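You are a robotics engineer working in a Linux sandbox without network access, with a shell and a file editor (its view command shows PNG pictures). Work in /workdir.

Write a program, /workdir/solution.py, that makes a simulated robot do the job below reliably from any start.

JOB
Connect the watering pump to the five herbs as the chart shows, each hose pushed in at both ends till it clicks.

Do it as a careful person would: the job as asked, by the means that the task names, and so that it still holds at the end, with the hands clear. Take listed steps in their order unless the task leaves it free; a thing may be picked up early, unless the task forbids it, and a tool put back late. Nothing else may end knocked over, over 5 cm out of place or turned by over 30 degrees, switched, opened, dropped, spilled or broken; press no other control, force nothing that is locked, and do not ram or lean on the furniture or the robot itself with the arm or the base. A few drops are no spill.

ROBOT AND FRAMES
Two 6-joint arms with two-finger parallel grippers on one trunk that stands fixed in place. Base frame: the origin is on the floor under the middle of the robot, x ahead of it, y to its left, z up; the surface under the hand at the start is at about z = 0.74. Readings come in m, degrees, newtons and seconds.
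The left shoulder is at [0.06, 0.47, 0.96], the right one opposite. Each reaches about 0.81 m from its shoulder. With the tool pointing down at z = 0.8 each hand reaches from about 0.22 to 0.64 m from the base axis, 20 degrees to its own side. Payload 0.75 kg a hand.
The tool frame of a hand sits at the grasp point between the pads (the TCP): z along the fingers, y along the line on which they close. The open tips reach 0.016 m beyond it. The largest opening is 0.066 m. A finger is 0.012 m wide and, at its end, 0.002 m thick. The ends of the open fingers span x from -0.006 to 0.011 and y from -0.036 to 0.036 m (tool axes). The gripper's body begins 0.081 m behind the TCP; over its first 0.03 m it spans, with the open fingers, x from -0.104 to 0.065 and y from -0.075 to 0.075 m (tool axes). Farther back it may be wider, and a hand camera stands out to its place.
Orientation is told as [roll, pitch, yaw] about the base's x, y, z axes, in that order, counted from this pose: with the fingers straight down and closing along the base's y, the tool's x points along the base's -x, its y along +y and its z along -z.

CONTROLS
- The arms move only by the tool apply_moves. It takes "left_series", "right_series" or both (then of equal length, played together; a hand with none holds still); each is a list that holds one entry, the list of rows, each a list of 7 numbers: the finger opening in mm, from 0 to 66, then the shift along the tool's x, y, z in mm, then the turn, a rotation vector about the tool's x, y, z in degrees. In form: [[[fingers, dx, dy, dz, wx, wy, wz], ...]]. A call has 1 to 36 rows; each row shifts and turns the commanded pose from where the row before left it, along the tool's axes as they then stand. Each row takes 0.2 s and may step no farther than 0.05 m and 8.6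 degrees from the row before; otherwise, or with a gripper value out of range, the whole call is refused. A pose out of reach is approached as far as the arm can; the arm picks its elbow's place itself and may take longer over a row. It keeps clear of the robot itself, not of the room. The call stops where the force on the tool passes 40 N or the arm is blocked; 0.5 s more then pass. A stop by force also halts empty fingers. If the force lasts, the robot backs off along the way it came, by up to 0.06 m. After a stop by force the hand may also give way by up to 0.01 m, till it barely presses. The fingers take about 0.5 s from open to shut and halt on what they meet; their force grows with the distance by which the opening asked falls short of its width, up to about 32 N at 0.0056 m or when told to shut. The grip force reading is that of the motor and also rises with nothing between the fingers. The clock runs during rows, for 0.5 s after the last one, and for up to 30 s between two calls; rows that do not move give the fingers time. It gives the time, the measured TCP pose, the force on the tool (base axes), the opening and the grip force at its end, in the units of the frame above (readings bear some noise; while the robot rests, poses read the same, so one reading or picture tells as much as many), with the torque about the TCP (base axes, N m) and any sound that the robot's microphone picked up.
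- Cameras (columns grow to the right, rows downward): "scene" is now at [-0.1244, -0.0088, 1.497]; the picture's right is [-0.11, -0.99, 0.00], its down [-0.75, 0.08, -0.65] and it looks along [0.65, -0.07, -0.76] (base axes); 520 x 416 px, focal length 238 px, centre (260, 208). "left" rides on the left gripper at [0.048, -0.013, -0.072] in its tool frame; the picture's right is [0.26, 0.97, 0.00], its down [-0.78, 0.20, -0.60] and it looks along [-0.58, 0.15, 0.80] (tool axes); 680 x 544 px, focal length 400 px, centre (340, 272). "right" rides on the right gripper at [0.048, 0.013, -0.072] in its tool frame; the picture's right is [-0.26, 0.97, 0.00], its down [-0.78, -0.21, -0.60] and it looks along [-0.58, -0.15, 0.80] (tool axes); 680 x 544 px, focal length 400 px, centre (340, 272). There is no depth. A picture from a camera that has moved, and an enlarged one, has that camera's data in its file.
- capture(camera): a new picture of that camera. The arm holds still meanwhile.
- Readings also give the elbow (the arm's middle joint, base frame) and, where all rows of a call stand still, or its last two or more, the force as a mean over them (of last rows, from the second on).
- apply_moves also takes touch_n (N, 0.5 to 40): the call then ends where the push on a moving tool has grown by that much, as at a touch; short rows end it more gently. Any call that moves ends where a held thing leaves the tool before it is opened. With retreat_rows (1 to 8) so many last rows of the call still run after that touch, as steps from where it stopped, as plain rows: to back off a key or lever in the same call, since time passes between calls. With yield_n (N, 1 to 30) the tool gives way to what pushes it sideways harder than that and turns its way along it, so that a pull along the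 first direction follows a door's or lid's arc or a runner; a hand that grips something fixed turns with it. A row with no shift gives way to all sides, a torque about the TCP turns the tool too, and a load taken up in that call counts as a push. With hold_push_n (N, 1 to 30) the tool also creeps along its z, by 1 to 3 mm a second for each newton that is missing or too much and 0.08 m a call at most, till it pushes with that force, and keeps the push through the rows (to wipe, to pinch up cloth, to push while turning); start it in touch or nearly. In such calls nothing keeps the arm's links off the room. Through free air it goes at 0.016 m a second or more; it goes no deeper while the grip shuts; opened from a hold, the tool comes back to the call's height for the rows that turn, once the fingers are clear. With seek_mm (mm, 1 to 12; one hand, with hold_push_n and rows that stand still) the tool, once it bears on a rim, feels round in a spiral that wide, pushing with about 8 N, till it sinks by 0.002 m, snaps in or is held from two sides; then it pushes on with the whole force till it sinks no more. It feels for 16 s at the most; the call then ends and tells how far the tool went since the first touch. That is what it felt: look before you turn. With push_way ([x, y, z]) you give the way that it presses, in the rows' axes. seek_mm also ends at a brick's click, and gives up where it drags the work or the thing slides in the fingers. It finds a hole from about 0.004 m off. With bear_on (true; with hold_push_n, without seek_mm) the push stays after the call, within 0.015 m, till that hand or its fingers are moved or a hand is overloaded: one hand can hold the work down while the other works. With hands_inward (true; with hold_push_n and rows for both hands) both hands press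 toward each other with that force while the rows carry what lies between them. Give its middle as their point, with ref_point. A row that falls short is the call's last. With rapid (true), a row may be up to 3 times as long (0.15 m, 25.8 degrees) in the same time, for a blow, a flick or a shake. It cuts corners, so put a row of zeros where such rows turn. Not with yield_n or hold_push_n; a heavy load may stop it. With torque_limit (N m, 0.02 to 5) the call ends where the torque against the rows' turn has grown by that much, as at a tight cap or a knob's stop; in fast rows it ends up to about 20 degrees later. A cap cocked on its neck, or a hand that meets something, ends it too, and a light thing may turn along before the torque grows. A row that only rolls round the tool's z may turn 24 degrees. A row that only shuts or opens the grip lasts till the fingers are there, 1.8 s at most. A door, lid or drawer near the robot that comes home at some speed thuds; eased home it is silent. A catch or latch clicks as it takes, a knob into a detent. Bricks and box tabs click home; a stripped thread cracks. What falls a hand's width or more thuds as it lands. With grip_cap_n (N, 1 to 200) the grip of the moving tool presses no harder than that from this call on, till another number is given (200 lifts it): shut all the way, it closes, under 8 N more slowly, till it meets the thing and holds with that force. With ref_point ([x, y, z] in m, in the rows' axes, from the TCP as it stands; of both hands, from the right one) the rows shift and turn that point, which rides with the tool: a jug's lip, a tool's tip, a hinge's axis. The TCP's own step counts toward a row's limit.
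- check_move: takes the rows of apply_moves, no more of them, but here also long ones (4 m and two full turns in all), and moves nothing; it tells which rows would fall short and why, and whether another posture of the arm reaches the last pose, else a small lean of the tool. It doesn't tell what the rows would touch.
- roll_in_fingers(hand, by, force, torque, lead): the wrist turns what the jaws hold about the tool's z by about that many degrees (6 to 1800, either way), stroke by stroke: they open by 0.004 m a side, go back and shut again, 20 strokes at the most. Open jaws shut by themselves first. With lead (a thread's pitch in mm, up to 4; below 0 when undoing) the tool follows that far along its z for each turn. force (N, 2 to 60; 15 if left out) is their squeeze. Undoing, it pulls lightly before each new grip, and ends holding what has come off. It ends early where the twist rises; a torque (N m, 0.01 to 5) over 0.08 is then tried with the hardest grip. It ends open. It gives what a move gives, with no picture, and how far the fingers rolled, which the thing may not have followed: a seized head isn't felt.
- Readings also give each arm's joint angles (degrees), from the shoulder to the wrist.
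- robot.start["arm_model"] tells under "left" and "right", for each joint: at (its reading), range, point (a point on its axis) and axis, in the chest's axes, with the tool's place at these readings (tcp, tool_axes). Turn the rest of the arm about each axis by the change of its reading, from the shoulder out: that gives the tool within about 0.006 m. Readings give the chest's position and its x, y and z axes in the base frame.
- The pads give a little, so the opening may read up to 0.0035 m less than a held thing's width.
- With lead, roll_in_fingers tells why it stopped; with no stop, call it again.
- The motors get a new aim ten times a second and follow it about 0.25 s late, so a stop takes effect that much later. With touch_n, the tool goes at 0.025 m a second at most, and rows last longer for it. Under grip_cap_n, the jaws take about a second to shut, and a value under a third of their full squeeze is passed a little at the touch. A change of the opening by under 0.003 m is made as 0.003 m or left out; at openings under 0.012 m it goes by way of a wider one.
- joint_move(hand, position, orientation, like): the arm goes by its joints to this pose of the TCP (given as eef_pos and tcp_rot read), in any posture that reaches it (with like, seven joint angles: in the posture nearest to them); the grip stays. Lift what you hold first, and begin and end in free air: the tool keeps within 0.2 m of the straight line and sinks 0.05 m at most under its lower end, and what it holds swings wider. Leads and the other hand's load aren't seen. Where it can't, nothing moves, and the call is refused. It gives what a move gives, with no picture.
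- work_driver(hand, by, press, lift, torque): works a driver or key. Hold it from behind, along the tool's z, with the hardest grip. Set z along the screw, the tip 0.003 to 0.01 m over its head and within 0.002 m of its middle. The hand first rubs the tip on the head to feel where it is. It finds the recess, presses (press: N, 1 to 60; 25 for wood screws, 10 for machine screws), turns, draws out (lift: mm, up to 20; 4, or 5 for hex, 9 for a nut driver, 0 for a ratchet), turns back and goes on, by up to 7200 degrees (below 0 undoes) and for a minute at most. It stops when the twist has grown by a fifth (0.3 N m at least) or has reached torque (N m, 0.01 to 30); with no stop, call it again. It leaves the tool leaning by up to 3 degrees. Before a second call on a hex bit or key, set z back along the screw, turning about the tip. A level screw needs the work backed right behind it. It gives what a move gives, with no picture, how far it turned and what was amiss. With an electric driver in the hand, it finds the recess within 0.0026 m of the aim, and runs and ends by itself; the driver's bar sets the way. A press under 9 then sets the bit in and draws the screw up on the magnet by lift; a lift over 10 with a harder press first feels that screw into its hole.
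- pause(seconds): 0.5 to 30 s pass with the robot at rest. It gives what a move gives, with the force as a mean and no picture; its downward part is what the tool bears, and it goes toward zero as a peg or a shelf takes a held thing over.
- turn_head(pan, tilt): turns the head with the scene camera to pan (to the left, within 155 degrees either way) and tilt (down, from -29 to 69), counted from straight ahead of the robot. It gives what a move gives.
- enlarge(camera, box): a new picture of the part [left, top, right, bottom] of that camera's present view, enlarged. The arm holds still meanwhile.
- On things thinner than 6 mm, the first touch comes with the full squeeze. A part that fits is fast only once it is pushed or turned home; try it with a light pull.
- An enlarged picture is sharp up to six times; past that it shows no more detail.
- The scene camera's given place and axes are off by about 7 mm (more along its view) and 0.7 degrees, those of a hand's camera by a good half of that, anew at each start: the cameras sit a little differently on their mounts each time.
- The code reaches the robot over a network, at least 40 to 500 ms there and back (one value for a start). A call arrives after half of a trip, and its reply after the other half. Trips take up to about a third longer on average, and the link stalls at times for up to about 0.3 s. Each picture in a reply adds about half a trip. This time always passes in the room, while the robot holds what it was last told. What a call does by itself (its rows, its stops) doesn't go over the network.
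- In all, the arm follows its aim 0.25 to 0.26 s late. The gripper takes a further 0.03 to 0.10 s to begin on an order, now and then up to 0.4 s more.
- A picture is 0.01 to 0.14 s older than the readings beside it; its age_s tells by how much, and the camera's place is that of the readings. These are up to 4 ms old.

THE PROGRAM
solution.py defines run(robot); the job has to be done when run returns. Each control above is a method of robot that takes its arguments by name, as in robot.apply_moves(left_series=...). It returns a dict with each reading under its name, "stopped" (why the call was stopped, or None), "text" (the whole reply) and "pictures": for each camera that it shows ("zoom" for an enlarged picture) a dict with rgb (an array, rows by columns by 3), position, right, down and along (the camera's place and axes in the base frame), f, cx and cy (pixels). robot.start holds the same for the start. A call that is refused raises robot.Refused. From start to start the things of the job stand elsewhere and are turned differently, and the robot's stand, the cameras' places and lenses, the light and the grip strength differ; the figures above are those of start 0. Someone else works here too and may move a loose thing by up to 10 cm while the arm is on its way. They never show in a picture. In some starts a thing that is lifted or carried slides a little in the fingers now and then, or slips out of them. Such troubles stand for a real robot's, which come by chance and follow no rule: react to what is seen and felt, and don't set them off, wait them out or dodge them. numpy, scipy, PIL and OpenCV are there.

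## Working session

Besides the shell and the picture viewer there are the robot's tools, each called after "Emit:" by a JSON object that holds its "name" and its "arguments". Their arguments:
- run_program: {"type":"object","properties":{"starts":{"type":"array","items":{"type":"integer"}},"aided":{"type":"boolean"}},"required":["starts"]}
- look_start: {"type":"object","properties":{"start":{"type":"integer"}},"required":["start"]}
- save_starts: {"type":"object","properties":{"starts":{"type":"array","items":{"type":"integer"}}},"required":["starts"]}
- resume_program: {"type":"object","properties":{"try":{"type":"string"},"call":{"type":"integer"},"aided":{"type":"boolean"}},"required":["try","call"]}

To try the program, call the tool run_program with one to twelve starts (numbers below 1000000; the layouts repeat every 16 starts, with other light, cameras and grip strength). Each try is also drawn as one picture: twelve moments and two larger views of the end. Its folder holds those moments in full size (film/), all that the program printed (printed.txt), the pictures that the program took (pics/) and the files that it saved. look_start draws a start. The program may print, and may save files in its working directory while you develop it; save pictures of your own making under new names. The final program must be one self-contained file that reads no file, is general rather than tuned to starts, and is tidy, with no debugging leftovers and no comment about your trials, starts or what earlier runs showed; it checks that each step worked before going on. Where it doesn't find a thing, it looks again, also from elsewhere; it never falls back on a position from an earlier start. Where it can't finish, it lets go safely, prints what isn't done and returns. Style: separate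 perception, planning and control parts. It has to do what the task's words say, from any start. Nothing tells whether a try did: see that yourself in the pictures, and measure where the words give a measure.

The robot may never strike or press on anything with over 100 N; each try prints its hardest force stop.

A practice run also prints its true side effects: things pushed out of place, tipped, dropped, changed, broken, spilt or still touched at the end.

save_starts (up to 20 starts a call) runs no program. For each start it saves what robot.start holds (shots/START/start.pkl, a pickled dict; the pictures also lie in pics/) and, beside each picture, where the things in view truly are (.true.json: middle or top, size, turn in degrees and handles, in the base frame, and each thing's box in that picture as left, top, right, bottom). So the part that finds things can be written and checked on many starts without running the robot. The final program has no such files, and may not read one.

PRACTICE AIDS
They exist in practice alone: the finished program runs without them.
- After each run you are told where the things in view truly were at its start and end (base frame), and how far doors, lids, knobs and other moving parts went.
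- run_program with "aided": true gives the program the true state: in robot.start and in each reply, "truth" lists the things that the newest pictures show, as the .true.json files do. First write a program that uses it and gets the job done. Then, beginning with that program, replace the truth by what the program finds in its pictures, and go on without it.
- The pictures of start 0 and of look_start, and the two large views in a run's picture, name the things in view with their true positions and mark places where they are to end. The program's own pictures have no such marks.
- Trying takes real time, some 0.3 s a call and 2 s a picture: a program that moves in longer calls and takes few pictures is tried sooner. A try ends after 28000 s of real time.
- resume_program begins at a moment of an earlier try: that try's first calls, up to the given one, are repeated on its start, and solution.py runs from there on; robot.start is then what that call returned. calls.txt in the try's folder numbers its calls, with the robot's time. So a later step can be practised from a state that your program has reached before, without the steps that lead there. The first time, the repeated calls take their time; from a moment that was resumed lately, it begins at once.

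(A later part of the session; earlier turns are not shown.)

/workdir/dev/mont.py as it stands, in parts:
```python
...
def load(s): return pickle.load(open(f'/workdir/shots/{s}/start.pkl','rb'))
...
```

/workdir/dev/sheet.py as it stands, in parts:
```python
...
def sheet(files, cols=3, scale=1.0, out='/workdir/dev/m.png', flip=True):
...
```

Emit:
{"name": "run_program", "arguments": {"starts": [14], "aided": true}}

```text
start 14: the program ran to its end; ended at 51 s after 35 calls; force stops 0; side effects: none; picture: runs/008_start14/film.png
truly, at the start (base frame, m): red hose middle [0.428, 0.075, 0.747]; red plug middle [0.475, 0.349, 0.748], turned 174.0 degrees; red plug middle [0.387, -0.2, 0.748], turned -8.0 degrees; blue hose middle [0.306, -0.096, 0.743]; blue plug middle [0.338, 0.181, 0.748], turned 8.0 degrees; blue plug middle [0.274, -0.373, 0.748], turned 26.0 degrees; yellow hose middle [0.441, 0.078, 0.744]; yellow plug middle [0.432, 0.352, 0.748], turned 171.0 degrees; yellow plug middle [0.483, -0.196, 0.748], turned 1.0 degrees; black hose middle [0.406, 0.007, 0.743]; black plug middle [0.376, 0.282, 0.748], turned 28.0 degrees; black plug middle [0.448, -0.266, 0.748], turned 18.0 degrees; green hose middle [0.448, -0.009, 0.744]; green plug middle [0.496, 0.262, 0.748], turned 21.0 degrees; green plug middle [0.397, -0.28, 0.748], turned 152.0 degrees
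truly, at the end (base frame, m): red hose middle [0.428, 0.075, 0.747]; red plug middle [0.475, 0.349, 0.748], turned 174.0 degrees; red plug middle [0.387, -0.2, 0.748], turned -8.0 degrees; blue hose middle [0.306, -0.096, 0.743]; blue plug middle [0.338, 0.181, 0.748], turned 8.0 degrees; blue plug middle [0.274, -0.373, 0.748], turned 26.0 degrees; yellow hose middle [0.441, 0.078, 0.744]; yellow plug middle [0.432, 0.352, 0.748], turned 171.0 degrees; yellow plug middle [0.483, -0.196, 0.748], turned 1.0 degrees; black hose middle [0.406, 0.007, 0.743]; black plug middle [0.376, 0.282, 0.748], turned 28.0 degrees; black plug middle [0.448, -0.266, 0.748], turned 18.0 degrees; green hose middle [0.448, -0.009, 0.744]; green plug middle [0.496, 0.262, 0.748], turned 21.0 degrees; green plug middle [0.397, -0.28, 0.748], turned 152.0 degrees
```

```bash
cd /workdir; cat > dev/data.py <<'E'
import glob,pickle,numpy as np
def survey(s):
    d=[x for x in glob.glob(f'/workdir/runs/00[678]_start{s}')][0]
    D=pickle.load(open(d+'/log.pkl','rb')); D['start']=pickle.load(open(f'/workdir/shots/{s}/start.pkl','rb')); return D
def truth_plugs(D):
    out={}
    for e in D['log']:
        for t in e['truth'] or []:
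            if 'plug' in t['name']: out[(t['name'].split()[0],tuple(t['centre']))]=t
    return out
E
python3 - <<'E'
import sys; sys.path.insert(0,'dev')
from data import *; import cv2
ims=[]
for s in range(16):
    D=survey(s); T=truth_plugs(D)
    print(s,len(T),[(k[0],k[1][:2]) for k in T if k[1][0]<0.235 or (k[0]=='green' and s==11)])
    if s in (0,5,6,9):
      for h in ('left','right'):
        m=np.mean([e['pic']['rgb'] for e in D['log'] if e['cam']==h],0)
        ims.append(cv2.resize((255*(m/255)**.6).astype(np.uint8)[110:330,140:540],None,fx=2.2,fy=2.2)[:400])
cv2.imwrite('dev/m.png',np.vstack([np.hstack(ims[i:i+2]) for i in range(0,8,2)])[...,::-1])
E
```

```text
0 10 [('blue', (0.224, -0.239)), ('blue', (0.215, 0.318))]
1 10 []
2 10 [('green', (0.23, -0.321)), ('blue', (0.205, 0.324)), ('blue', (0.215, -0.232))]
3 10 [('yellow', (0.231, 0.314)), ('blue', (0.211, 0.202)), ('blue', (0.22, -0.355))]
4 10 [('blue', (0.224, 0.208)), ('green', (0.221, 0.375))]
5 10 []
6 10 []
7 10 [('yellow', (0.234, 0.154)), ('blue', (0.211, 0.071)), ('blue', (0.214, -0.486))]
8 10 [('blue', (0.222, 0.146))]
9 10 [('blue', (0.223, 0.153))]
10 10 []
11 10 [('green', (0.282, -0.241)), ('green', (0.256, 0.315))]
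12 10 [('yellow', (0.217, 0.327))]
13 10 [('yellow', (0.223, 0.039)), ('blue', (0.197, 0.09)), ('blue', (0.206, -0.467))]
14 10 []
15 10 [('green', (0.199, 0.216)), ('blue', (0.223, -0.217))]
```

View /workdir/dev/m.png

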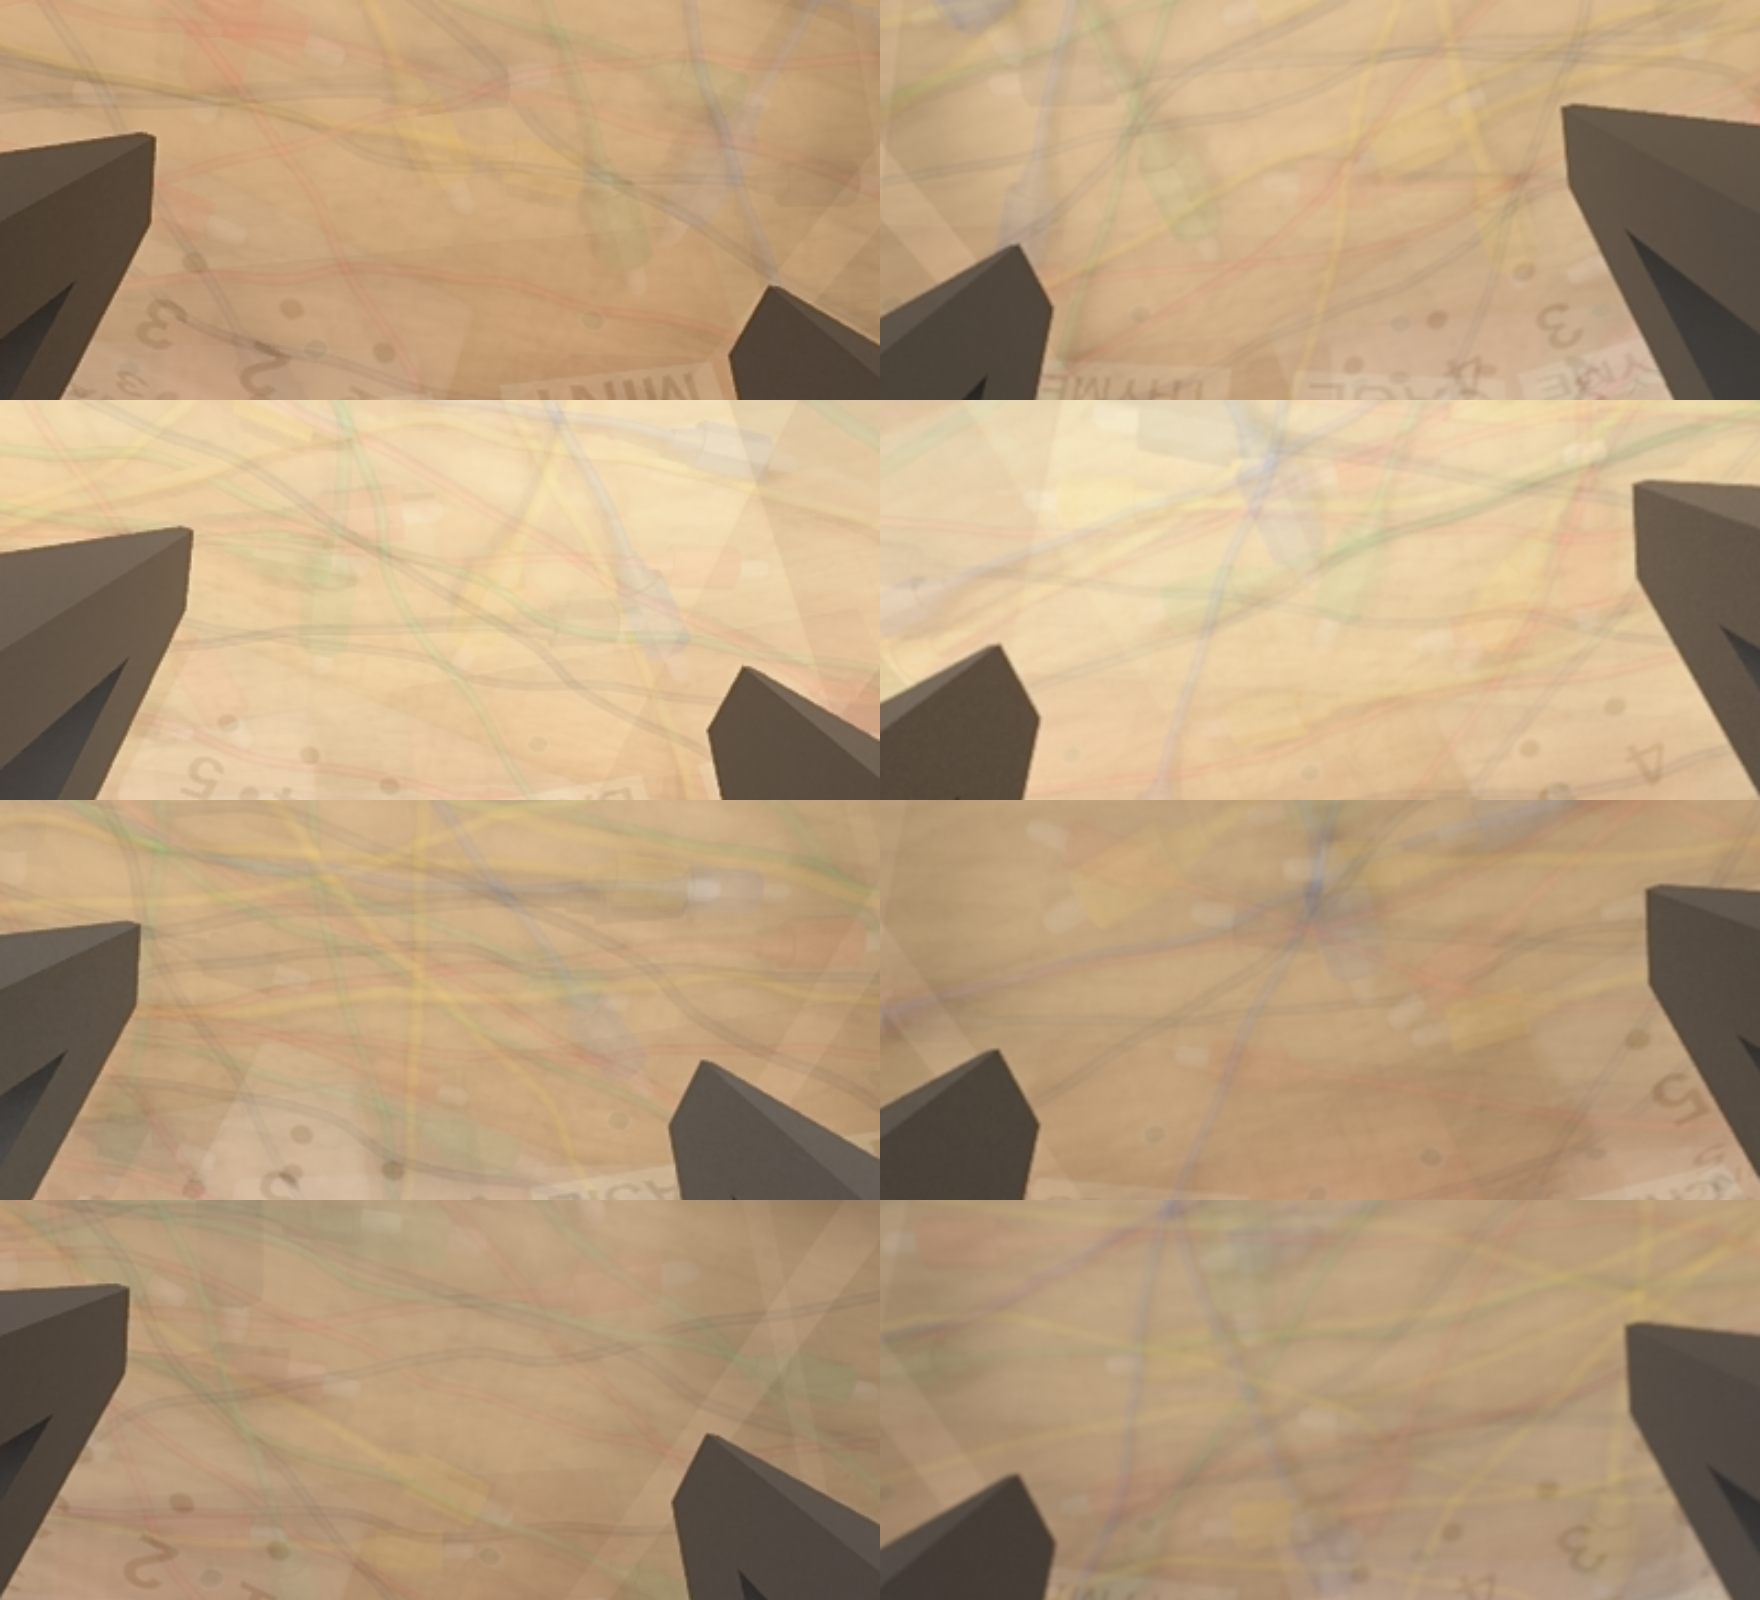

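```bash
mkdir -p /workdir/dev/src; cd /workdir/dev; cat > src/00_head.py <<'E'
"""Connect the watering pump to the five herbs as the chart shows.

The hand cameras first calibrate both arms on the wood grain of the table, then
find the sockets and read the chart.  Each plug is picked up, measured between
the fingers, lined up with its socket and pushed in till it clicks.

Parts: geometry, arm model, perception, planning, control, the job.
Lengths are in metres and angles in radians unless a name says otherwise.
"""
import itertools
from dataclasses import dataclass, field

import cv2
import numpy as np
from scipy import ndimage
from scipy.optimize import least_squares, linear_sum_assignment
from scipy.spatial.transform import Rotation

HANDS = ("left", "right")
SIDE = {"left": 1.0, "right": -1.0}
OTHER = {"left": "right", "right": "left"}
UP = np.array([0.0, 0.0, 1.0])
TABLE_Z = 0.74

# A plug along its axis, counted from the middle of its body toward its tip.
BODY_HALF, BODY_R = 0.013, 0.008
TIP_END, TIP_R = 0.025, 0.0035
CONE_END, CONE_R = -0.024, (0.005, 0.0032)
HOSE_R, HOSE_LENGTH = 0.002, 0.51

# The fronts of the pump and the planters.
SOCKET_Z, SOCKET_R = TABLE_Z + 0.038, 0.0038
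OUTLET_PITCH = 0.036
LABEL_RISE, LABEL_SIZE = 0.034, (0.076, 0.024)


# =============================================================== geometry

DOWNWARD = np.diag([-1.0, 1.0, -1.0])


def unit(v):
    return v / np.linalg.norm(v, axis=-1, keepdims=True)


def turn(rotvec):
    """The rotation matrix of a rotation vector."""
    return cv2.Rodrigues(np.asarray(rotvec, float))[0]


def rotvec(matrix):
    return Rotation.from_matrix(matrix).as_rotvec()


def nearest_rotation(matrix):
    u, _, vt = np.linalg.svd(matrix)
    return u @ vt


def tool_rotation(roll_deg, pitch_deg, yaw_deg):
    """The tool's axes (as columns) for an orientation as the robot tells it."""
    return Rotation.from_euler("xyz", [roll_deg, pitch_deg, yaw_deg], degrees=True).as_matrix() @ DOWNWARD


def heading(yaw):
    return np.array([np.cos(yaw), np.sin(yaw), 0.0])


def yaw_of(direction):
    return float(np.arctan2(direction[1], direction[0]))


@dataclass
class Pose:
    p: np.ndarray
    R: np.ndarray

    def to_world(self, points):
        return np.asarray(points) @ self.R.T + self.p

    def to_local(self, points):
        return (np.asarray(points) - self.p) @ self.R

    def shifted(self, shift):
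        return Pose(self.p + shift, self.R)

    def toward(self, other, share):
        """The pose that lies this share of the way to another."""
        return Pose(self.p + share * (other.p - self.p), self.R @ turn(share * rotvec(self.R.T @ other.R)))

    def steps_to(self, other, step, step_turn):
        far = np.linalg.norm(other.p - self.p) / step
        turned = np.linalg.norm(rotvec(self.R.T @ other.R)) / step_turn
        count = max(1, int(np.ceil(max(far, turned))))
        return [self.toward(other, (i + 1) / count) for i in range(count)]

E
cat > src/10_model.py <<'E'

# ============================================================== arm model

JOINTS = [0, 1, 3, 4, 5, 6]


def camera_pose(picture):
    axes = np.stack([picture["right"], picture["down"], picture["along"]], axis=1)
    return Pose(np.array(picture["position"], float), nearest_rotation(axes))


class ArmModel:
    """One arm's kinematics, both as its motors read it and as it truly stands.

    `error` holds what the readings leave out: six joint offsets, the tilt and
    shift of the arm's foot, and the shift and turn of the camera on its mount.
    """
    OFFSET, FOOT_TILT, FOOT_SHIFT, CAMERA_SHIFT, CAMERA_TURN = (
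        slice(0, 6), slice(6, 8), slice(8, 11), slice(11, 14), slice(14, 17))
    ERROR_SPREAD = np.array([0.035] * 6 + [0.008] * 2 + [0.0015] * 3 + [0.004] * 3 + [0.007] * 3)

    def __init__(self, start, hand):
        told = start["arm_model"][hand]
        chest = np.array(start["chest position"], float)
        self.hand = hand
        self.home = np.radians(told["at"])[JOINTS]
        self.limits = np.radians(told["range"])[JOINTS]
        self.points = np.array(told["point"])[JOINTS] + chest
        self.axes = unit(np.array(told["axis"])[JOINTS])
        self.tool = Pose(told["tcp"] + chest, nearest_rotation(np.array(told["tool_axes"]).T))
        camera = camera_pose(start["pictures"][hand])
        self.mount = Pose(self.tool.to_local(camera.p), self.tool.R.T @ camera.R)
        self.error = np.zeros(len(self.ERROR_SPREAD))

    def chain(self, q):
        """The tool's pose as read, and a point on each joint's axis, and these axes."""
        rotation, shift = np.eye(3), np.zeros(3)
        points, axes = np.empty((6, 3)), np.empty((6, 3))
        for i in range(6):
            points[i], axes[i] = rotation @ self.points[i] + shift, rotation @ self.axes[i]
            rotation = rotation @ turn(self.axes[i] * (q[i] - self.home[i]))
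            shift = points[i] - rotation @ self.points[i]
        return Pose(rotation @ self.tool.p + shift, rotation @ self.tool.R), points, axes

    def read_pose(self, q):
        return self.chain(q)[0]

    def jacobian(self, q):
        pose, points, axes = self.chain(q)
        return np.vstack([np.cross(axes, pose.p - points).T, axes.T])

    def solve_read(self, goal, seed, damping=1e-6):
        """The joint readings nearest to `seed` at which the tool reads `goal`."""
        q = np.array(seed, float)
        for _ in range(25):
            pose, points, axes = self.chain(q)
            miss = np.r_[goal.p - pose.p, rotvec(goal.R @ pose.R.T)]
            if np.abs(miss).max() < 2e-6:
                break
            jac = np.vstack([np.cross(axes, pose.p - points).T, axes.T])
            step = np.linalg.solve(jac.T @ jac + damping * np.eye(6), jac.T @ miss)
            q += step * min(1.0, 0.3 / max(np.abs(step).max(), 1e-9))
        return q

    def foot(self):
        tilt = turn(np.r_[self.error[self.FOOT_TILT], 0.0])
        return Pose(self.points[1] - tilt @ self.points[1] + self.error[self.FOOT_SHIFT], tilt)

    def true_pose(self, q):
        pose, foot = self.read_pose(q + self.error[self.OFFSET]), self.foot()
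        return Pose(foot.to_world(pose.p), foot.R @ pose.R)

    def solve_true(self, goal, seed):
        """The joint readings nearest to `seed` at which the tool truly stands at `goal`."""
        foot, offset = self.foot(), self.error[self.OFFSET]
        return self.solve_read(Pose(foot.to_local(goal.p), foot.R.T @ goal.R), seed + offset) - offset

    def true_mount(self):
        return Pose(self.mount.p + self.error[self.CAMERA_SHIFT], turn(self.error[self.CAMERA_TURN]) @ self.mount.R)

    def true_camera(self, q):
        tool, mount = self.true_pose(q), self.true_mount()
        return Pose(tool.to_world(mount.p), tool.R @ mount.R)

    def joints_of_picture(self, picture, seed):
        camera = camera_pose(picture)
        rotation = camera.R @ self.mount.R.T
        return self.solve_read(Pose(camera.p - rotation @ self.mount.p, rotation), seed, damping=1e-4)

E
cat > src/20_view.py <<'E'

# ================================================= perception: pictures

class View:
    """A picture from a hand's camera, placed by the arm's model."""

    def __init__(self, model, picture, seed):
        self.model = model
        self.rgb = np.ascontiguousarray(picture["rgb"])
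        self.f = float(picture["f"])
        self.centre = np.array([picture["cx"], picture["cy"]], float) - 0.5
        self.q = model.joints_of_picture(picture, seed)
        self.clear = np.ones(self.rgb.shape[:2], np.uint8)
        self.place()

    def place(self):
        self.tool, self.camera = self.model.true_pose(self.q), self.model.true_camera(self.q)

    def project(self, points):
        local = self.camera.to_local(points)
        return self.centre + self.f * local[..., :2] / np.maximum(local[..., 2:], 1e-4)

    def rays(self, pixels):
        flat = (np.asarray(pixels, float) - self.centre) / self.f
        return unit(np.concatenate([flat, np.ones_like(flat[..., :1])], axis=-1)) @ self.camera.R.T

    def on_plane(self, pixels, origin, normal):
        rays = self.rays(pixels)
        return self.camera.p + rays * ((origin - self.camera.p) @ normal / (rays @ normal))[..., None]

    def on_level(self, pixels, z):
        return self.on_plane(pixels, z * UP, UP)

    def sample(self, image, points):
        """The values of an image of this view at a grid of points in the room."""
        pixels = np.clip(self.project(points), -9999, 9999).astype(np.float32)
        return cv2.remap(image, pixels[..., 0], pixels[..., 1], cv2.INTER_LINEAR)

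    def flatten(self, sheet):
        """The picture as it falls on a sheet, and where on the sheet it shows anything."""
        return self.sample(self.rgb, sheet.points), self.sample(self.clear * 255, sheet.points) == 255


class Sheet:
    """A rectangle in the room with a grid of pixels on it."""

    def __init__(self, corner, right, down, size, pixel):
        self.corner, self.right, self.down, self.pixel = corner, right, down, pixel
        self.shape = (int(round(size[1] / pixel)), int(round(size[0] / pixel)))
        rows, columns = np.indices(self.shape)
        self.points = self.at(np.stack([columns, rows], axis=-1)).astype(np.float32)

    def at(self, pixels):
        pixels = np.asarray(pixels, float) * self.pixel
        return self.corner + pixels[..., :1] * self.right + pixels[..., 1:] * self.down

    def pixels(self, points):
        shift = np.asarray(points) - self.corner
        return np.stack([shift @ self.right, shift @ self.down], axis=-1) / self.pixel


def table_sheet(z, pixel):
    """The part of the table before the robot, seen from above."""
    return Sheet(np.array([0.66, 0.66, z]), np.array([0.0, -1.0, 0.0]), np.array([-1.0, 0.0, 0.0]),
                 (1.32, 0.52), pixel)


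def disc(diameter):
    size = int(round(diameter)) | 1
    return cv2.getStructuringElement(cv2.MORPH_ELLIPSE, (size, size))


def grey(rgb):
    return cv2.cvtColor(rgb, cv2.COLOR_RGB2GRAY)


def bilinear(image, pixels):
    return ndimage.map_coordinates(image, [pixels[..., 1], pixels[..., 0]], order=1, mode="nearest")

E
cat > src/30_calib.py <<'E'

# ============================================== perception: calibration

# Points (tool axes, y toward the finger's own side) on the outline of an open finger.
FINGER_OUTLINE = np.zeros((6, 3))


def finger_silhouette(views):
    """The open fingers: what stays dark in all the pictures of one hand."""
    level = np.percentile([view.rgb[..., 0] for view in views], 75, axis=0).astype(np.float32)
    level = cv2.GaussianBlur(level, (0, 0), 0.7)
    dark, light = np.percentile(level, [15, 70])
    parts, count = ndimage.label(cv2.morphologyEx((level < (dark + light) / 2).astype(np.uint8),
                                                  cv2.MORPH_OPEN, disc(3)))
    sizes = np.bincount(parts.ravel(), minlength=count + 1)
    sizes[0] = 0
    return np.isin(parts, np.flatnonzero(sizes > 0.03 * level.size))


def signed_distance(mask):
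    distance = np.where(mask, 0.5 - ndimage.distance_transform_edt(mask), ndimage.distance_transform_edt(~mask) - 0.5)
    return ndimage.gaussian_filter(distance, 1.0)


def wood_mask(rgb):
    red, green, blue = np.moveaxis(cv2.blur(rgb, (3, 3)).astype(np.float32) + 1.0, -1, 0)
    return (red > 60) & (green > 0.62 * red) & (green < 0.99 * red) & (blue < 0.85 * green) & (blue > 0.33 * green)


def grain_features(view, sheet):
    """Places on the sheet and descriptors of the marks in the table's wood."""
    rgb, seen = view.flatten(sheet)
    steep = unit(view.camera.p - sheet.points)[..., 2] > 0.42
    usable = cv2.erode((seen & steep & wood_mask(rgb)).astype(np.uint8), disc(7))
    level = np.log(grey(rgb) + 20.0).astype(np.float32)
    weight = usable.astype(np.float32)
    mean = cv2.GaussianBlur(level * weight, (0, 0), 10) / (cv2.GaussianBlur(weight, (0, 0), 10) + 1e-4)
    grain = np.clip(128 + 700 * (level - mean) * weight, 0, 255).astype(np.uint8)
    sift = cv2.SIFT_create(2500, contrastThreshold=0.02, edgeThreshold=14, enable_precise_upscale=True)
    found = {(round(k.pt[0], 1), round(k.pt[1], 1)): k for k in sift.detect(grain, cv2.erode(usable, disc(7)))}
    for keypoint in found.values():
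        keypoint.angle = 0
    keypoints, descriptors = sift.compute(grain, list(found.values()))
    if len(keypoints) < 20:
        return np.zeros((0, 2), np.float32), np.zeros((0, 128), np.float32)
    return np.float32([k.pt for k in keypoints]), np.sqrt(descriptors / descriptors.sum(axis=1, keepdims=True))


def match_grain(first, second, radius):
    """The places of those marks that two flattened pictures share."""
    (here, these), (there, those) = first, second
    if min(len(here), len(there)) < 20:
        return None
    likeness = these @ those.T
    likeness[(np.abs(here[:, None, 0] - there[:, 0]) > radius) | (np.abs(here[:, None, 1] - there[:, 1]) > radius)] = 0
    rows, best = np.arange(len(here)), likeness.argmax(axis=1)
    mutual, top = likeness.argmax(axis=0)[best] == rows, likeness[rows, best]
    likeness[rows, best] = 0
    good = mutual & (top > 0.85) & (1 - top < 0.7 * (1 - likeness.max(axis=1)))
    if good.sum() < 14:
        return None
    here, there = here[good], there[best[good]]
    _, agree = cv2.findHomography(here, there, cv2.RANSAC, 1.3)
    if agree is None or agree.sum() < 14:
        return None
    keep = np.flatnonzero(agree)
    keep = keep[np.linspace(0, len(keep) - 1, min(len(keep), 60)).astype(int)]
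    return here[keep], there[keep]


class Calibration:
    """Finds the arms' errors from marks that must lie at one place in all pictures."""

    def __init__(self, models):
        self.models = models
        self.sheet = table_sheet(TABLE_Z, 0.0008)
        self.views, self.features, self.pairs = [], [], []
        self.finger_distance = {}

    def add(self, view, radius):
        features = grain_features(view, self.sheet)
        for other, theirs in zip(self.views, self.features):
            shared = match_grain(features, theirs, radius / self.sheet.pixel)
            if shared is not None:
                self.pairs.append((view, view.project(self.sheet.at(shared[0])), other, theirs[2](shared[1])))
        self.views.append(view)
        self.features.append(features)
E
cat > build.py <<'E'
import glob,sys
src=''.join(open(f).read() for f in sorted(glob.glob('/workdir/dev/src/*.py')))
open('/workdir/dev/sol.py','w').write(src)
if len(sys.argv)>1:
    extra=open(sys.argv[1]).read() if sys.argv[1]!='final' else ''
    open('/workdir/solution.py','w').write(src+extra)
E
python3 - <<'E'
s=open('/workdir/dev/src/30_calib.py').read()
s=s[:s.index('def grain_features')]+'''class Grain:
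    """The marks in the table's wood that one view shows."""

    def __init__(self, view, sheet):
        rgb, seen = view.flatten(sheet)
        steep = unit(view.camera.p - sheet.points)[..., 2] > 0.42
        usable = cv2.erode((seen & steep & wood_mask(rgb)).astype(np.uint8), disc(7))
        level, weight = np.log(grey(rgb) + 20.0).astype(np.float32), usable.astype(np.float32)
        mean = cv2.GaussianBlur(level * weight, (0, 0), 10) / (cv2.GaussianBlur(weight, (0, 0), 10) + 1e-4)
        image = np.clip(128 + 700 * (level - mean) * weight, 0, 255).astype(np.uint8)
        sift = cv2.SIFT_create(2500, contrastThreshold=0.02, edgeThreshold=14, enable_precise_upscale=True)
        found = list({k.pt: k for k in sift.detect(image, cv2.erode(usable, disc(7)))}.values())
        for keypoint in found:
            keypoint.angle = 0
        self.view, self.places = view, np.zeros((0, 2), np.float32)
        if len(found) >= 20:
            found, looks = sift.compute(image, found)
            self.looks = np.sqrt(looks / (looks.sum(axis=1, keepdims=True) + 1e-6))
            self.places = np.float32([k.pt for k in found])
            self.pixels = view.project(sheet.at(self.places))

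    def shared_with(self, other, radius):
        """The pixels in both views of the marks that they share, or None."""
        here, there = self.places, other.places
        if not len(here) or not len(there):
            return None
        likeness = self.looks @ other.looks.T
        for axis in (0, 1):
            likeness[np.abs(here[:, None, axis] - there[:, axis]) > radius] = 0
        rows, best = np.arange(len(here)), likeness.argmax(axis=1)
        mutual, top = likeness.argmax(axis=0)[best] == rows, likeness[rows, best]
        likeness[rows, best] = 0
        good = np.flatnonzero(mutual & (top > 0.85) & (1 - top < 0.7 * (1 - likeness.max(axis=1))))
        if len(good) < 14:
            return None
        _, agree = cv2.findHomography(here[good], there[best[good]], cv2.RANSAC, 1.3)
        if agree is None or agree.sum() < 14:
            return None
        good = good[agree.ravel() > 0]
        good = good[np.linspace(0, len(good) - 1, min(len(good), 60)).astype(int)]
        return self.pixels[good], other.pixels[best[good]]


class Calibration:
    """Finds the arms' errors from things that must lie at one place in all pictures."""

    def __init__(self, models):
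        self.models = models
        self.sheet = table_sheet(TABLE_Z, 0.0008)
        self.grains, self.pairs, self.fingers = [], [], {}

    def add_grain(self, view, radius):
        grain = Grain(view, self.sheet)
        for other in self.grains:
            shared = grain.shared_with(other, radius / self.sheet.pixel)
            if shared is not None:
                self.pairs.append((view, shared[0], other.view, shared[1]))
        self.grains.append(grain)

    def grain_misses(self):
        return np.concatenate([(a.on_level(here, TABLE_Z) - b.on_level(there, TABLE_Z))[:, :2]
                               for a, here, b, there in self.pairs])

    def finger_misses(self):
        return np.concatenate([bilinear(distance, view.project(view.tool.to_world(FINGER_POINTS)))
                               for view, distance in self.fingers.values()] + [[]])

    def adopt(self, errors):
        for model, error in zip(self.models.values(), np.split(errors, len(self.models))):
            model.error = error
        for grain in self.grains:
            grain.view.place()

    def solve(self):
        """Fit both arms' errors; gives the median miss that is left."""
        spread = np.tile(ArmModel.ERROR_SPREAD, len(self.models))

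        def misses(scaled):
            self.adopt(scaled * spread)
            return np.r_[self.grain_misses().ravel() / 0.0006, self.finger_misses() / 0.5, scaled]

        scaled = np.concatenate([model.error for model in self.models.values()]) / spread
        for outlier, rounds in ((20.0, 6), (1.0, 10)):
            scaled = least_squares(misses, scaled, loss="soft_l1", f_scale=outlier, max_nfev=rounds, ftol=1e-4).x
        self.adopt(scaled * spread)
        return float(np.median(np.linalg.norm(self.grain_misses(), axis=1)))

'''
open('/workdir/dev/src/30_calib.py','w').write(s)
E
python3 build.py; cat > t_calib.py <<'E'
import sys,time; sys.path.insert(0,'/workdir/dev')
from sol import *; from data import *
import sol
np.set_printoptions(precision=2,suppress=True,linewidth=200)
def views_of(D,models):
    return [View(models[e['cam']],e['pic'],np.radians(e['r'][e['cam']+'_joint angles'])[JOINTS]) for e in D['log']]
def calib(s):
    D=survey(s); models={h:ArmModel(D['start'],h) for h in HANDS}; V=views_of(D,models); C=Calibration(models); sil={}
    for h in HANDS:
        vs=[v for v in V if v.model.hand==h]; sil[h]=finger_silhouette(vs)
        for v in vs: v.clear=cv2.erode((~sil[h]).astype(np.uint8),disc(7))
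    t=time.time()
    for v in V: C.add_grain(v,0.06)
    t1=time.time(); m=C.solve()
    cnt=[sum(len(p[1]) for p in C.pairs if v in (p[0],p[2])) for v in V]
    print(s,'miss %.2f'%(m*1000),'t %.1f %.1f'%(t1-t,time.time()-t1),len(C.pairs),'cross',sum(p[0].model is not p[2].model for p in C.pairs),cnt)
    return D,models,V,C,sil
if __name__=='__main__':
    out={}
    for s in range(16):
        D,models,V,C,sil=calib(s); out[s]=({h:models[h].error for h in HANDS},sil)
        if s==0:
            for h in HANDS: e=models[h].error; print(np.degrees(e[:8]),e[8:14]*1000,np.degrees(e[14:]),models[h].mount.p*1000)
    pickle.dump(out,open('/workdir/dev/cal0.pkl','wb'))
E
python3 t_calib.py
```

```text
0 miss 0.42 t 8.4 2.0 67 cross 15 [594, 518, 428, 360, 456, 571, 360, 412, 576, 521, 430, 333, 469, 578, 360, 398]
[-0.39 -0.   -0.18 -1.09  1.35  3.31  0.03  0.12] [ 0.01 -0.78 -0.2   0.8  -1.72  6.45] [ 0.35 -0.27 -0.06] [ 49.44 -13.23 -72.32]
[ 0.79  0.42  0.15 -0.37 -2.42  5.33 -0.17 -0.52] [-0.01  0.78  1.28  2.78  2.92 -6.69] [-0.28 -0.35  0.06] [ 48.74  11.87 -71.47]
1 miss 0.44 t 9.0 1.6 70 cross 16 [620, 467, 457, 339, 427, 589, 362, 396, 630, 493, 459, 360, 478, 558, 375, 400]
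2 miss 0.41 t 8.4 1.4 67 cross 15 [560, 400, 398, 298, 453, 557, 355, 377, 616, 532, 420, 360, 475, 563, 360, 418]
3 miss 0.43 t 7.2 1.6 69 cross 16 [625, 545, 443, 360, 472, 554, 384, 396, 566, 455, 424, 314, 482, 575, 355, 376]
4 miss 0.55 t 8.2 1.5 63 cross 10 [484, 363, 324, 294, 436, 489, 313, 386, 537, 462, 420, 374, 420, 522, 360, 412]
5 miss 0.49 t 8.2 1.5 65 cross 14 [588, 539, 483, 360, 440, 505, 360, 409, 555, 377, 432, 276, 417, 475, 319, 341]
6 miss 0.47 t 9.0 1.8 65 cross 13 [576, 427, 396, 337, 470, 539, 347, 383, 625, 370, 379, 360, 393, 551, 360, 377]
7 miss 0.41 t 9.0 1.8 68 cross 16 [633, 516, 460, 360, 458, 584, 360, 406, 538, 525, 416, 307, 479, 585, 314, 397]
8 miss 0.40 t 8.6 1.8 65 cross 12 [632, 496, 394, 357, 451, 551, 376, 410, 566, 380, 327, 313, 468, 502, 302, 377]
9 miss 0.54 t 9.2 1.8 63 cross 11 [593, 463, 396, 360, 443, 542, 388, 395, 568, 384, 386, 346, 445, 544, 360, 347]
10 miss 0.44 t 9.1 1.7 69 cross 16 [590, 526, 469, 376, 465, 539, 360, 416, 593, 494, 414, 355, 450, 570, 360, 379]
11 miss 0.46 t 8.8 1.6 63 cross 11 [554, 443, 356, 334, 437, 491, 360, 392, 546, 379, 379, 339, 446, 553, 358, 377]
12 miss 0.53 t 8.0 1.6 67 cross 15 [626, 484, 440, 360, 456, 597, 360, 396, 522, 433, 334, 270, 493, 506, 334, 365]
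13 miss 0.42 t 8.7 1.7 66 cross 13 [595, 449, 414, 360, 427, 553, 379, 375, 556, 347, 379, 291, 444, 503, 327, 369]
14 miss 0.46 t 9.4 1.6 61 cross 9 [539, 336, 381, 313, 399, 452, 279, 381, 509, 437, 409, 295, 435, 445, 340, 394]
15 miss 0.44 t 8.8 1.6 62 cross 11 [523, 386, 340, 317, 418, 455, 351, 356, 531, 395, 396, 326, 449, 542, 338, 383]
```

```bash
cd /workdir/dev; python3 - <<'E'
from t_calib import *
for s in (0,5,9,12):
    D=survey(s)
    for h in HANDS:
        m=ArmModel(D['start'],h); T=[];Rr=[]
        for e in D['log']:
            if e['cam']==h:
                P=Pose(np.array(e['r'][h+'_eef_pos']),tool_rotation(*e['r'][h+'_tcp_rot'])); c=camera_pose(e['pic'])
                T.append(P.to_local(c.p)*1000); Rr.append(np.degrees(rotvec(P.R.T@c.R@m.mount.R.T)))
        print(s,h,m.mount.p*1000,np.mean(T,0),np.std(T,0),np.mean(Rr,0),np.std(Rr,0))
E
```

```text
0 left [ 49.44 -13.23 -72.32] [ 49.28 -12.57 -72.24] [0.52 0.42 0.53] [-0.05 -0.02  0.06] [0.06 0.19 0.16]
0 right [ 48.74  11.87 -71.47] [ 48.5   12.15 -71.69] [0.72 0.53 0.32] [ 0.04 -0.02  0.03] [0.05 0.09 0.13]
5 left [ 47.44 -13.46 -72.36] [ 48.09 -13.19 -72.39] [0.33 0.33 0.36] [-0.   -0.01  0.01] [0.04 0.06 0.04]
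5 right [ 47.67  12.95 -71.75] [ 47.89  12.96 -72.06] [0.4  0.32 0.31] [ 0.02  0.   -0.07] [0.05 0.06 0.08]
9 left [ 48.74 -13.09 -72.41] [ 49.03 -12.64 -72.42] [0.38 0.44 0.5 ] [-0.04 -0.03  0.08] [0.05 0.11 0.11]
9 right [ 48.56  12.17 -72.03] [ 48.43  12.31 -71.76] [0.51 0.44 0.38] [ 0.07 -0.01 -0.05] [0.09 0.2  0.19]
12 left [ 48.1  -11.89 -72.6 ] [ 48.22 -11.93 -72.17] [0.51 0.54 0.54] [ 0.01 -0.04  0.  ] [0.08 0.13 0.08]
12 right [ 48.95  13.53 -71.76] [ 48.69  13.1  -71.75] [0.59 0.55 0.21] [ 0.03  0.   -0.05] [0.04 0.12 0.15]
```

```bash
cd /workdir/dev; python3 - <<'E'
from t_calib import *
for f,sl in (('004',slice(35,47)),('005',slice(0,10))):
    D=pickle.load(open(f'/workdir/runs/{f}_start0/log.pkl','rb'))
    for e in D['log'][sl]:
        h=e['cam']; P=Pose(np.array(e['r'][h+'_eef_pos']),tool_rotation(*e['r'][h+'_tcp_rot'])); c=camera_pose(e['pic'])
        print(f,h,P.to_local(c.p)*1000,P.p*1000,c.p*1000)
T={h:[] for h in HANDS}
for s in range(16):
    D=survey(s)
    for h in HANDS: T[h].append(ArmModel(D['start'],h).mount)
for h in HANDS: print(np.mean([t.p for t in T[h]],0)*1000,np.std([t.p for t in T[h]],0)*1000, np.mean([t.R for t in T[h]],0).round(4).tolist(),np.std([t.R for t in T[h]],0).max())
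E
```

```text
004 left [ 49.35 -13.75 -72.92] [384.9  52.  842.7] [309.7  37.6 888.3]
004 left [ 49.06 -12.79 -72.75] [377.   48.7 839.6] [302.   35.4 885. ]
004 left [ 48.92 -12.79 -72.95] [377.8  52.2 835.8] [303.   38.9 881.7]
004 left [ 49.24 -13.62 -72.6 ] [380.1  48.  842.3] [305.   33.6 887.4]
004 left [ 48.92 -13.14 -72.62] [379.4  48.4 840.7] [304.6  34.5 886. ]
004 left [ 49.32 -12.85 -72.83] [379.8  46.7 839. ] [304.3  34.1 884.2]
004 left [ 48.96 -13.15 -72.94] [387.5  50.9 841.8] [312.4  37.5 887.3]
004 left [ 49.41 -12.85 -72.91] [370.6  50.3 832.9] [295.5  36.7 878.7]
004 left [ 48.97 -12.8  -73.12] [378.3  59.  833.1] [303.5  45.3 879.2]
004 left [ 49.17 -13.95 -72.46] [379.7  43.4 841. ] [304.7  28.8 886. ]
004 left [ 49.4  -12.8  -72.83] [379.3  47.2 842.1] [304.   33.9 887.5]
004 left [ 49.49 -12.75 -71.97] [379.6  45.6 836.6] [304.2  33.6 880.9]
005 left [ 49.18 -13.14 -72.1 ] [300.6 297.1 877.5] [279.2 284.5 962.2]
005 left [ 49.62 -13.34 -71.86] [300.  297.6 877.6] [278.4 284.8 962.3]
005 left [ 49.42 -13.22 -72.35] [299.5 297.9 877.9] [278.4 285.1 963. ]
005 left [ 49.36 -13.03 -72.14] [299.3 297.3 878.1] [278.3 285.3 963.1]
005 left [ 49.3  -13.03 -72.27] [299.2 297.5 878.2] [278.3 285.5 963.3]
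005 right [ 48.56  11.9  -71.87] [ 298.9 -301.2  878. ] [ 277.7 -290.   962.2]
005 right [ 48.28  11.97 -71.87] [ 299.4 -300.7  877.5] [ 278.9 -289.3  961.7]
005 right [ 48.54  12.04 -71.81] [ 299.9 -300.6  877.7] [ 279.  -289.1  961.9]
005 right [ 48.32  12.09 -71.58] [ 300.  -299.6  877.6] [ 279.1 -288.3  961.5]
005 right [ 48.25  12.09 -71.53] [ 300.1 -299.6  877.7] [ 279.1 -288.3  961.5]
[ 48.53 -12.83 -72.45] [0.55 0.64 0.17] [[0.2555, -0.7758, -0.577], [0.9668, 0.2052, 0.1523], [0.0003, -0.5967, 0.8024]] 0.0009310309483236093
[ 48.48  12.66 -71.86] [0.45 0.5  0.22] [[-0.2565, -0.7755, -0.5768], [0.9665, -0.2057, -0.1533], [0.0002, -0.5968, 0.8024]] 0.0008806326305980139
```

```bash
cd /workdir/dev; cat > t_finger.py <<'E'
from t_calib import *
import scipy.sparse as sp
out=pickle.load(open('cal0.pkl','rb')); S=[]
for s in range(16):
    D=survey(s)
    for h in HANDS:
        m=ArmModel(D['start'],h); m.error=out[s][0][h]; S.append((m.true_mount(),signed_distance(out[s][1][h])))
def pts(g):
    A=g[0:3]; B=g[3:6]; dA=unit(np.array([g[6],g[7],-1])); dB=unit(np.array([g[8],g[9],-1])); B1=B+[0,.0015,0]
    P=np.array([A*.75+B*.25,A*.25+B*.75,A+.005*dA,A+.025*dA,B1+.004*dB,B1+.016*dB])
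    return P,np.vstack([P,P*[1,-1,1]])
def res(x):
    P=pts(x[:10])[1]; r=[]
    for i,(M,dist) in enumerate(S):
        y=x[10+6*i:16+6*i]; L=(P-M.p-y[:3])@(turn(y[3:])@M.R); uv=np.array([339.5,271.5])+400.5*L[:,:2]/L[:,2:]
        r.append(np.r_[bilinear(dist,uv)/.4,y[:3]/.001,y[3:]/np.array([.002,.002,.007])])
    return np.concatenate(r+[[(x[1]-x[4])/1e-5]])
# initial corners by back-projection on the planes y=+-0.033
M=S[0][0]
def bp(u,v,y): d=M.R@np.array([(u-339.5)/400.5,(v-271.5)/400.5,1]); return M.p+d*(y-M.p[1])/d[1]
for u,v,y in ((209,211,-.033),(210.5,171.5,-.033),(471.5,271.5,.033),(490,240,.033)): print(bp(u,v,y)*1000)
x=np.r_[-.004,.033,.014,.008,.033,.016,-.3,0,.4,.3,np.zeros(6*32)]
s=least_squares(res,x,x_scale=np.r_[[.001]*6,[.05]*4,[.001]*192],max_nfev=40,loss='soft_l1')
print(s.x[:6]*1000,s.x[6:10]); r=res(s.x)[:-1].reshape(32,18); print('px',r[:,:12].std(0)*.4,r[:,:12].mean(0)*.4)
y=s.x[10:].reshape(32,6); print('t',y[::2,:3].mean(0)*1000,y[1::2,:3].mean(0)*1000,y[:,:3].std(0)*1000,'r',np.degrees(y[:,3:].std(0)))
print(pts(s.x)[0].round(5).tolist())
E
python3 t_finger.py
```

```text
[  0.68 -33.    14.53]
[ 11.02 -33.    13.12]
[-0.87 33.   16.83]
[ 9.09 33.   16.73]
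[-1.52 33.14 16.39  8.49 33.14 16.35] [-0.35  0.09  0.21  0.43]
px [0.15 0.18 0.16 0.14 0.23 0.17 0.14 0.2  0.16 0.12 0.16 0.1 ] [-0.04  0.06 -0.01  0.01 -0.01  0.   -0.01  0.04 -0.02  0.    0.   -0.01]
t [-0.   -0.07  0.29] [ 0.    0.31 -0.3 ] [0.51 0.63 0.47] r [0.02 0.02 0.29]
[[0.00099, 0.03314, 0.01638], [0.00599, 0.03314, 0.01636], [-0.00315, 0.03357, 0.01168], [-0.0097, 0.0353, -0.00714], [0.00923, 0.03619, 0.01274], [0.01146, 0.04083, 0.0019]]
```

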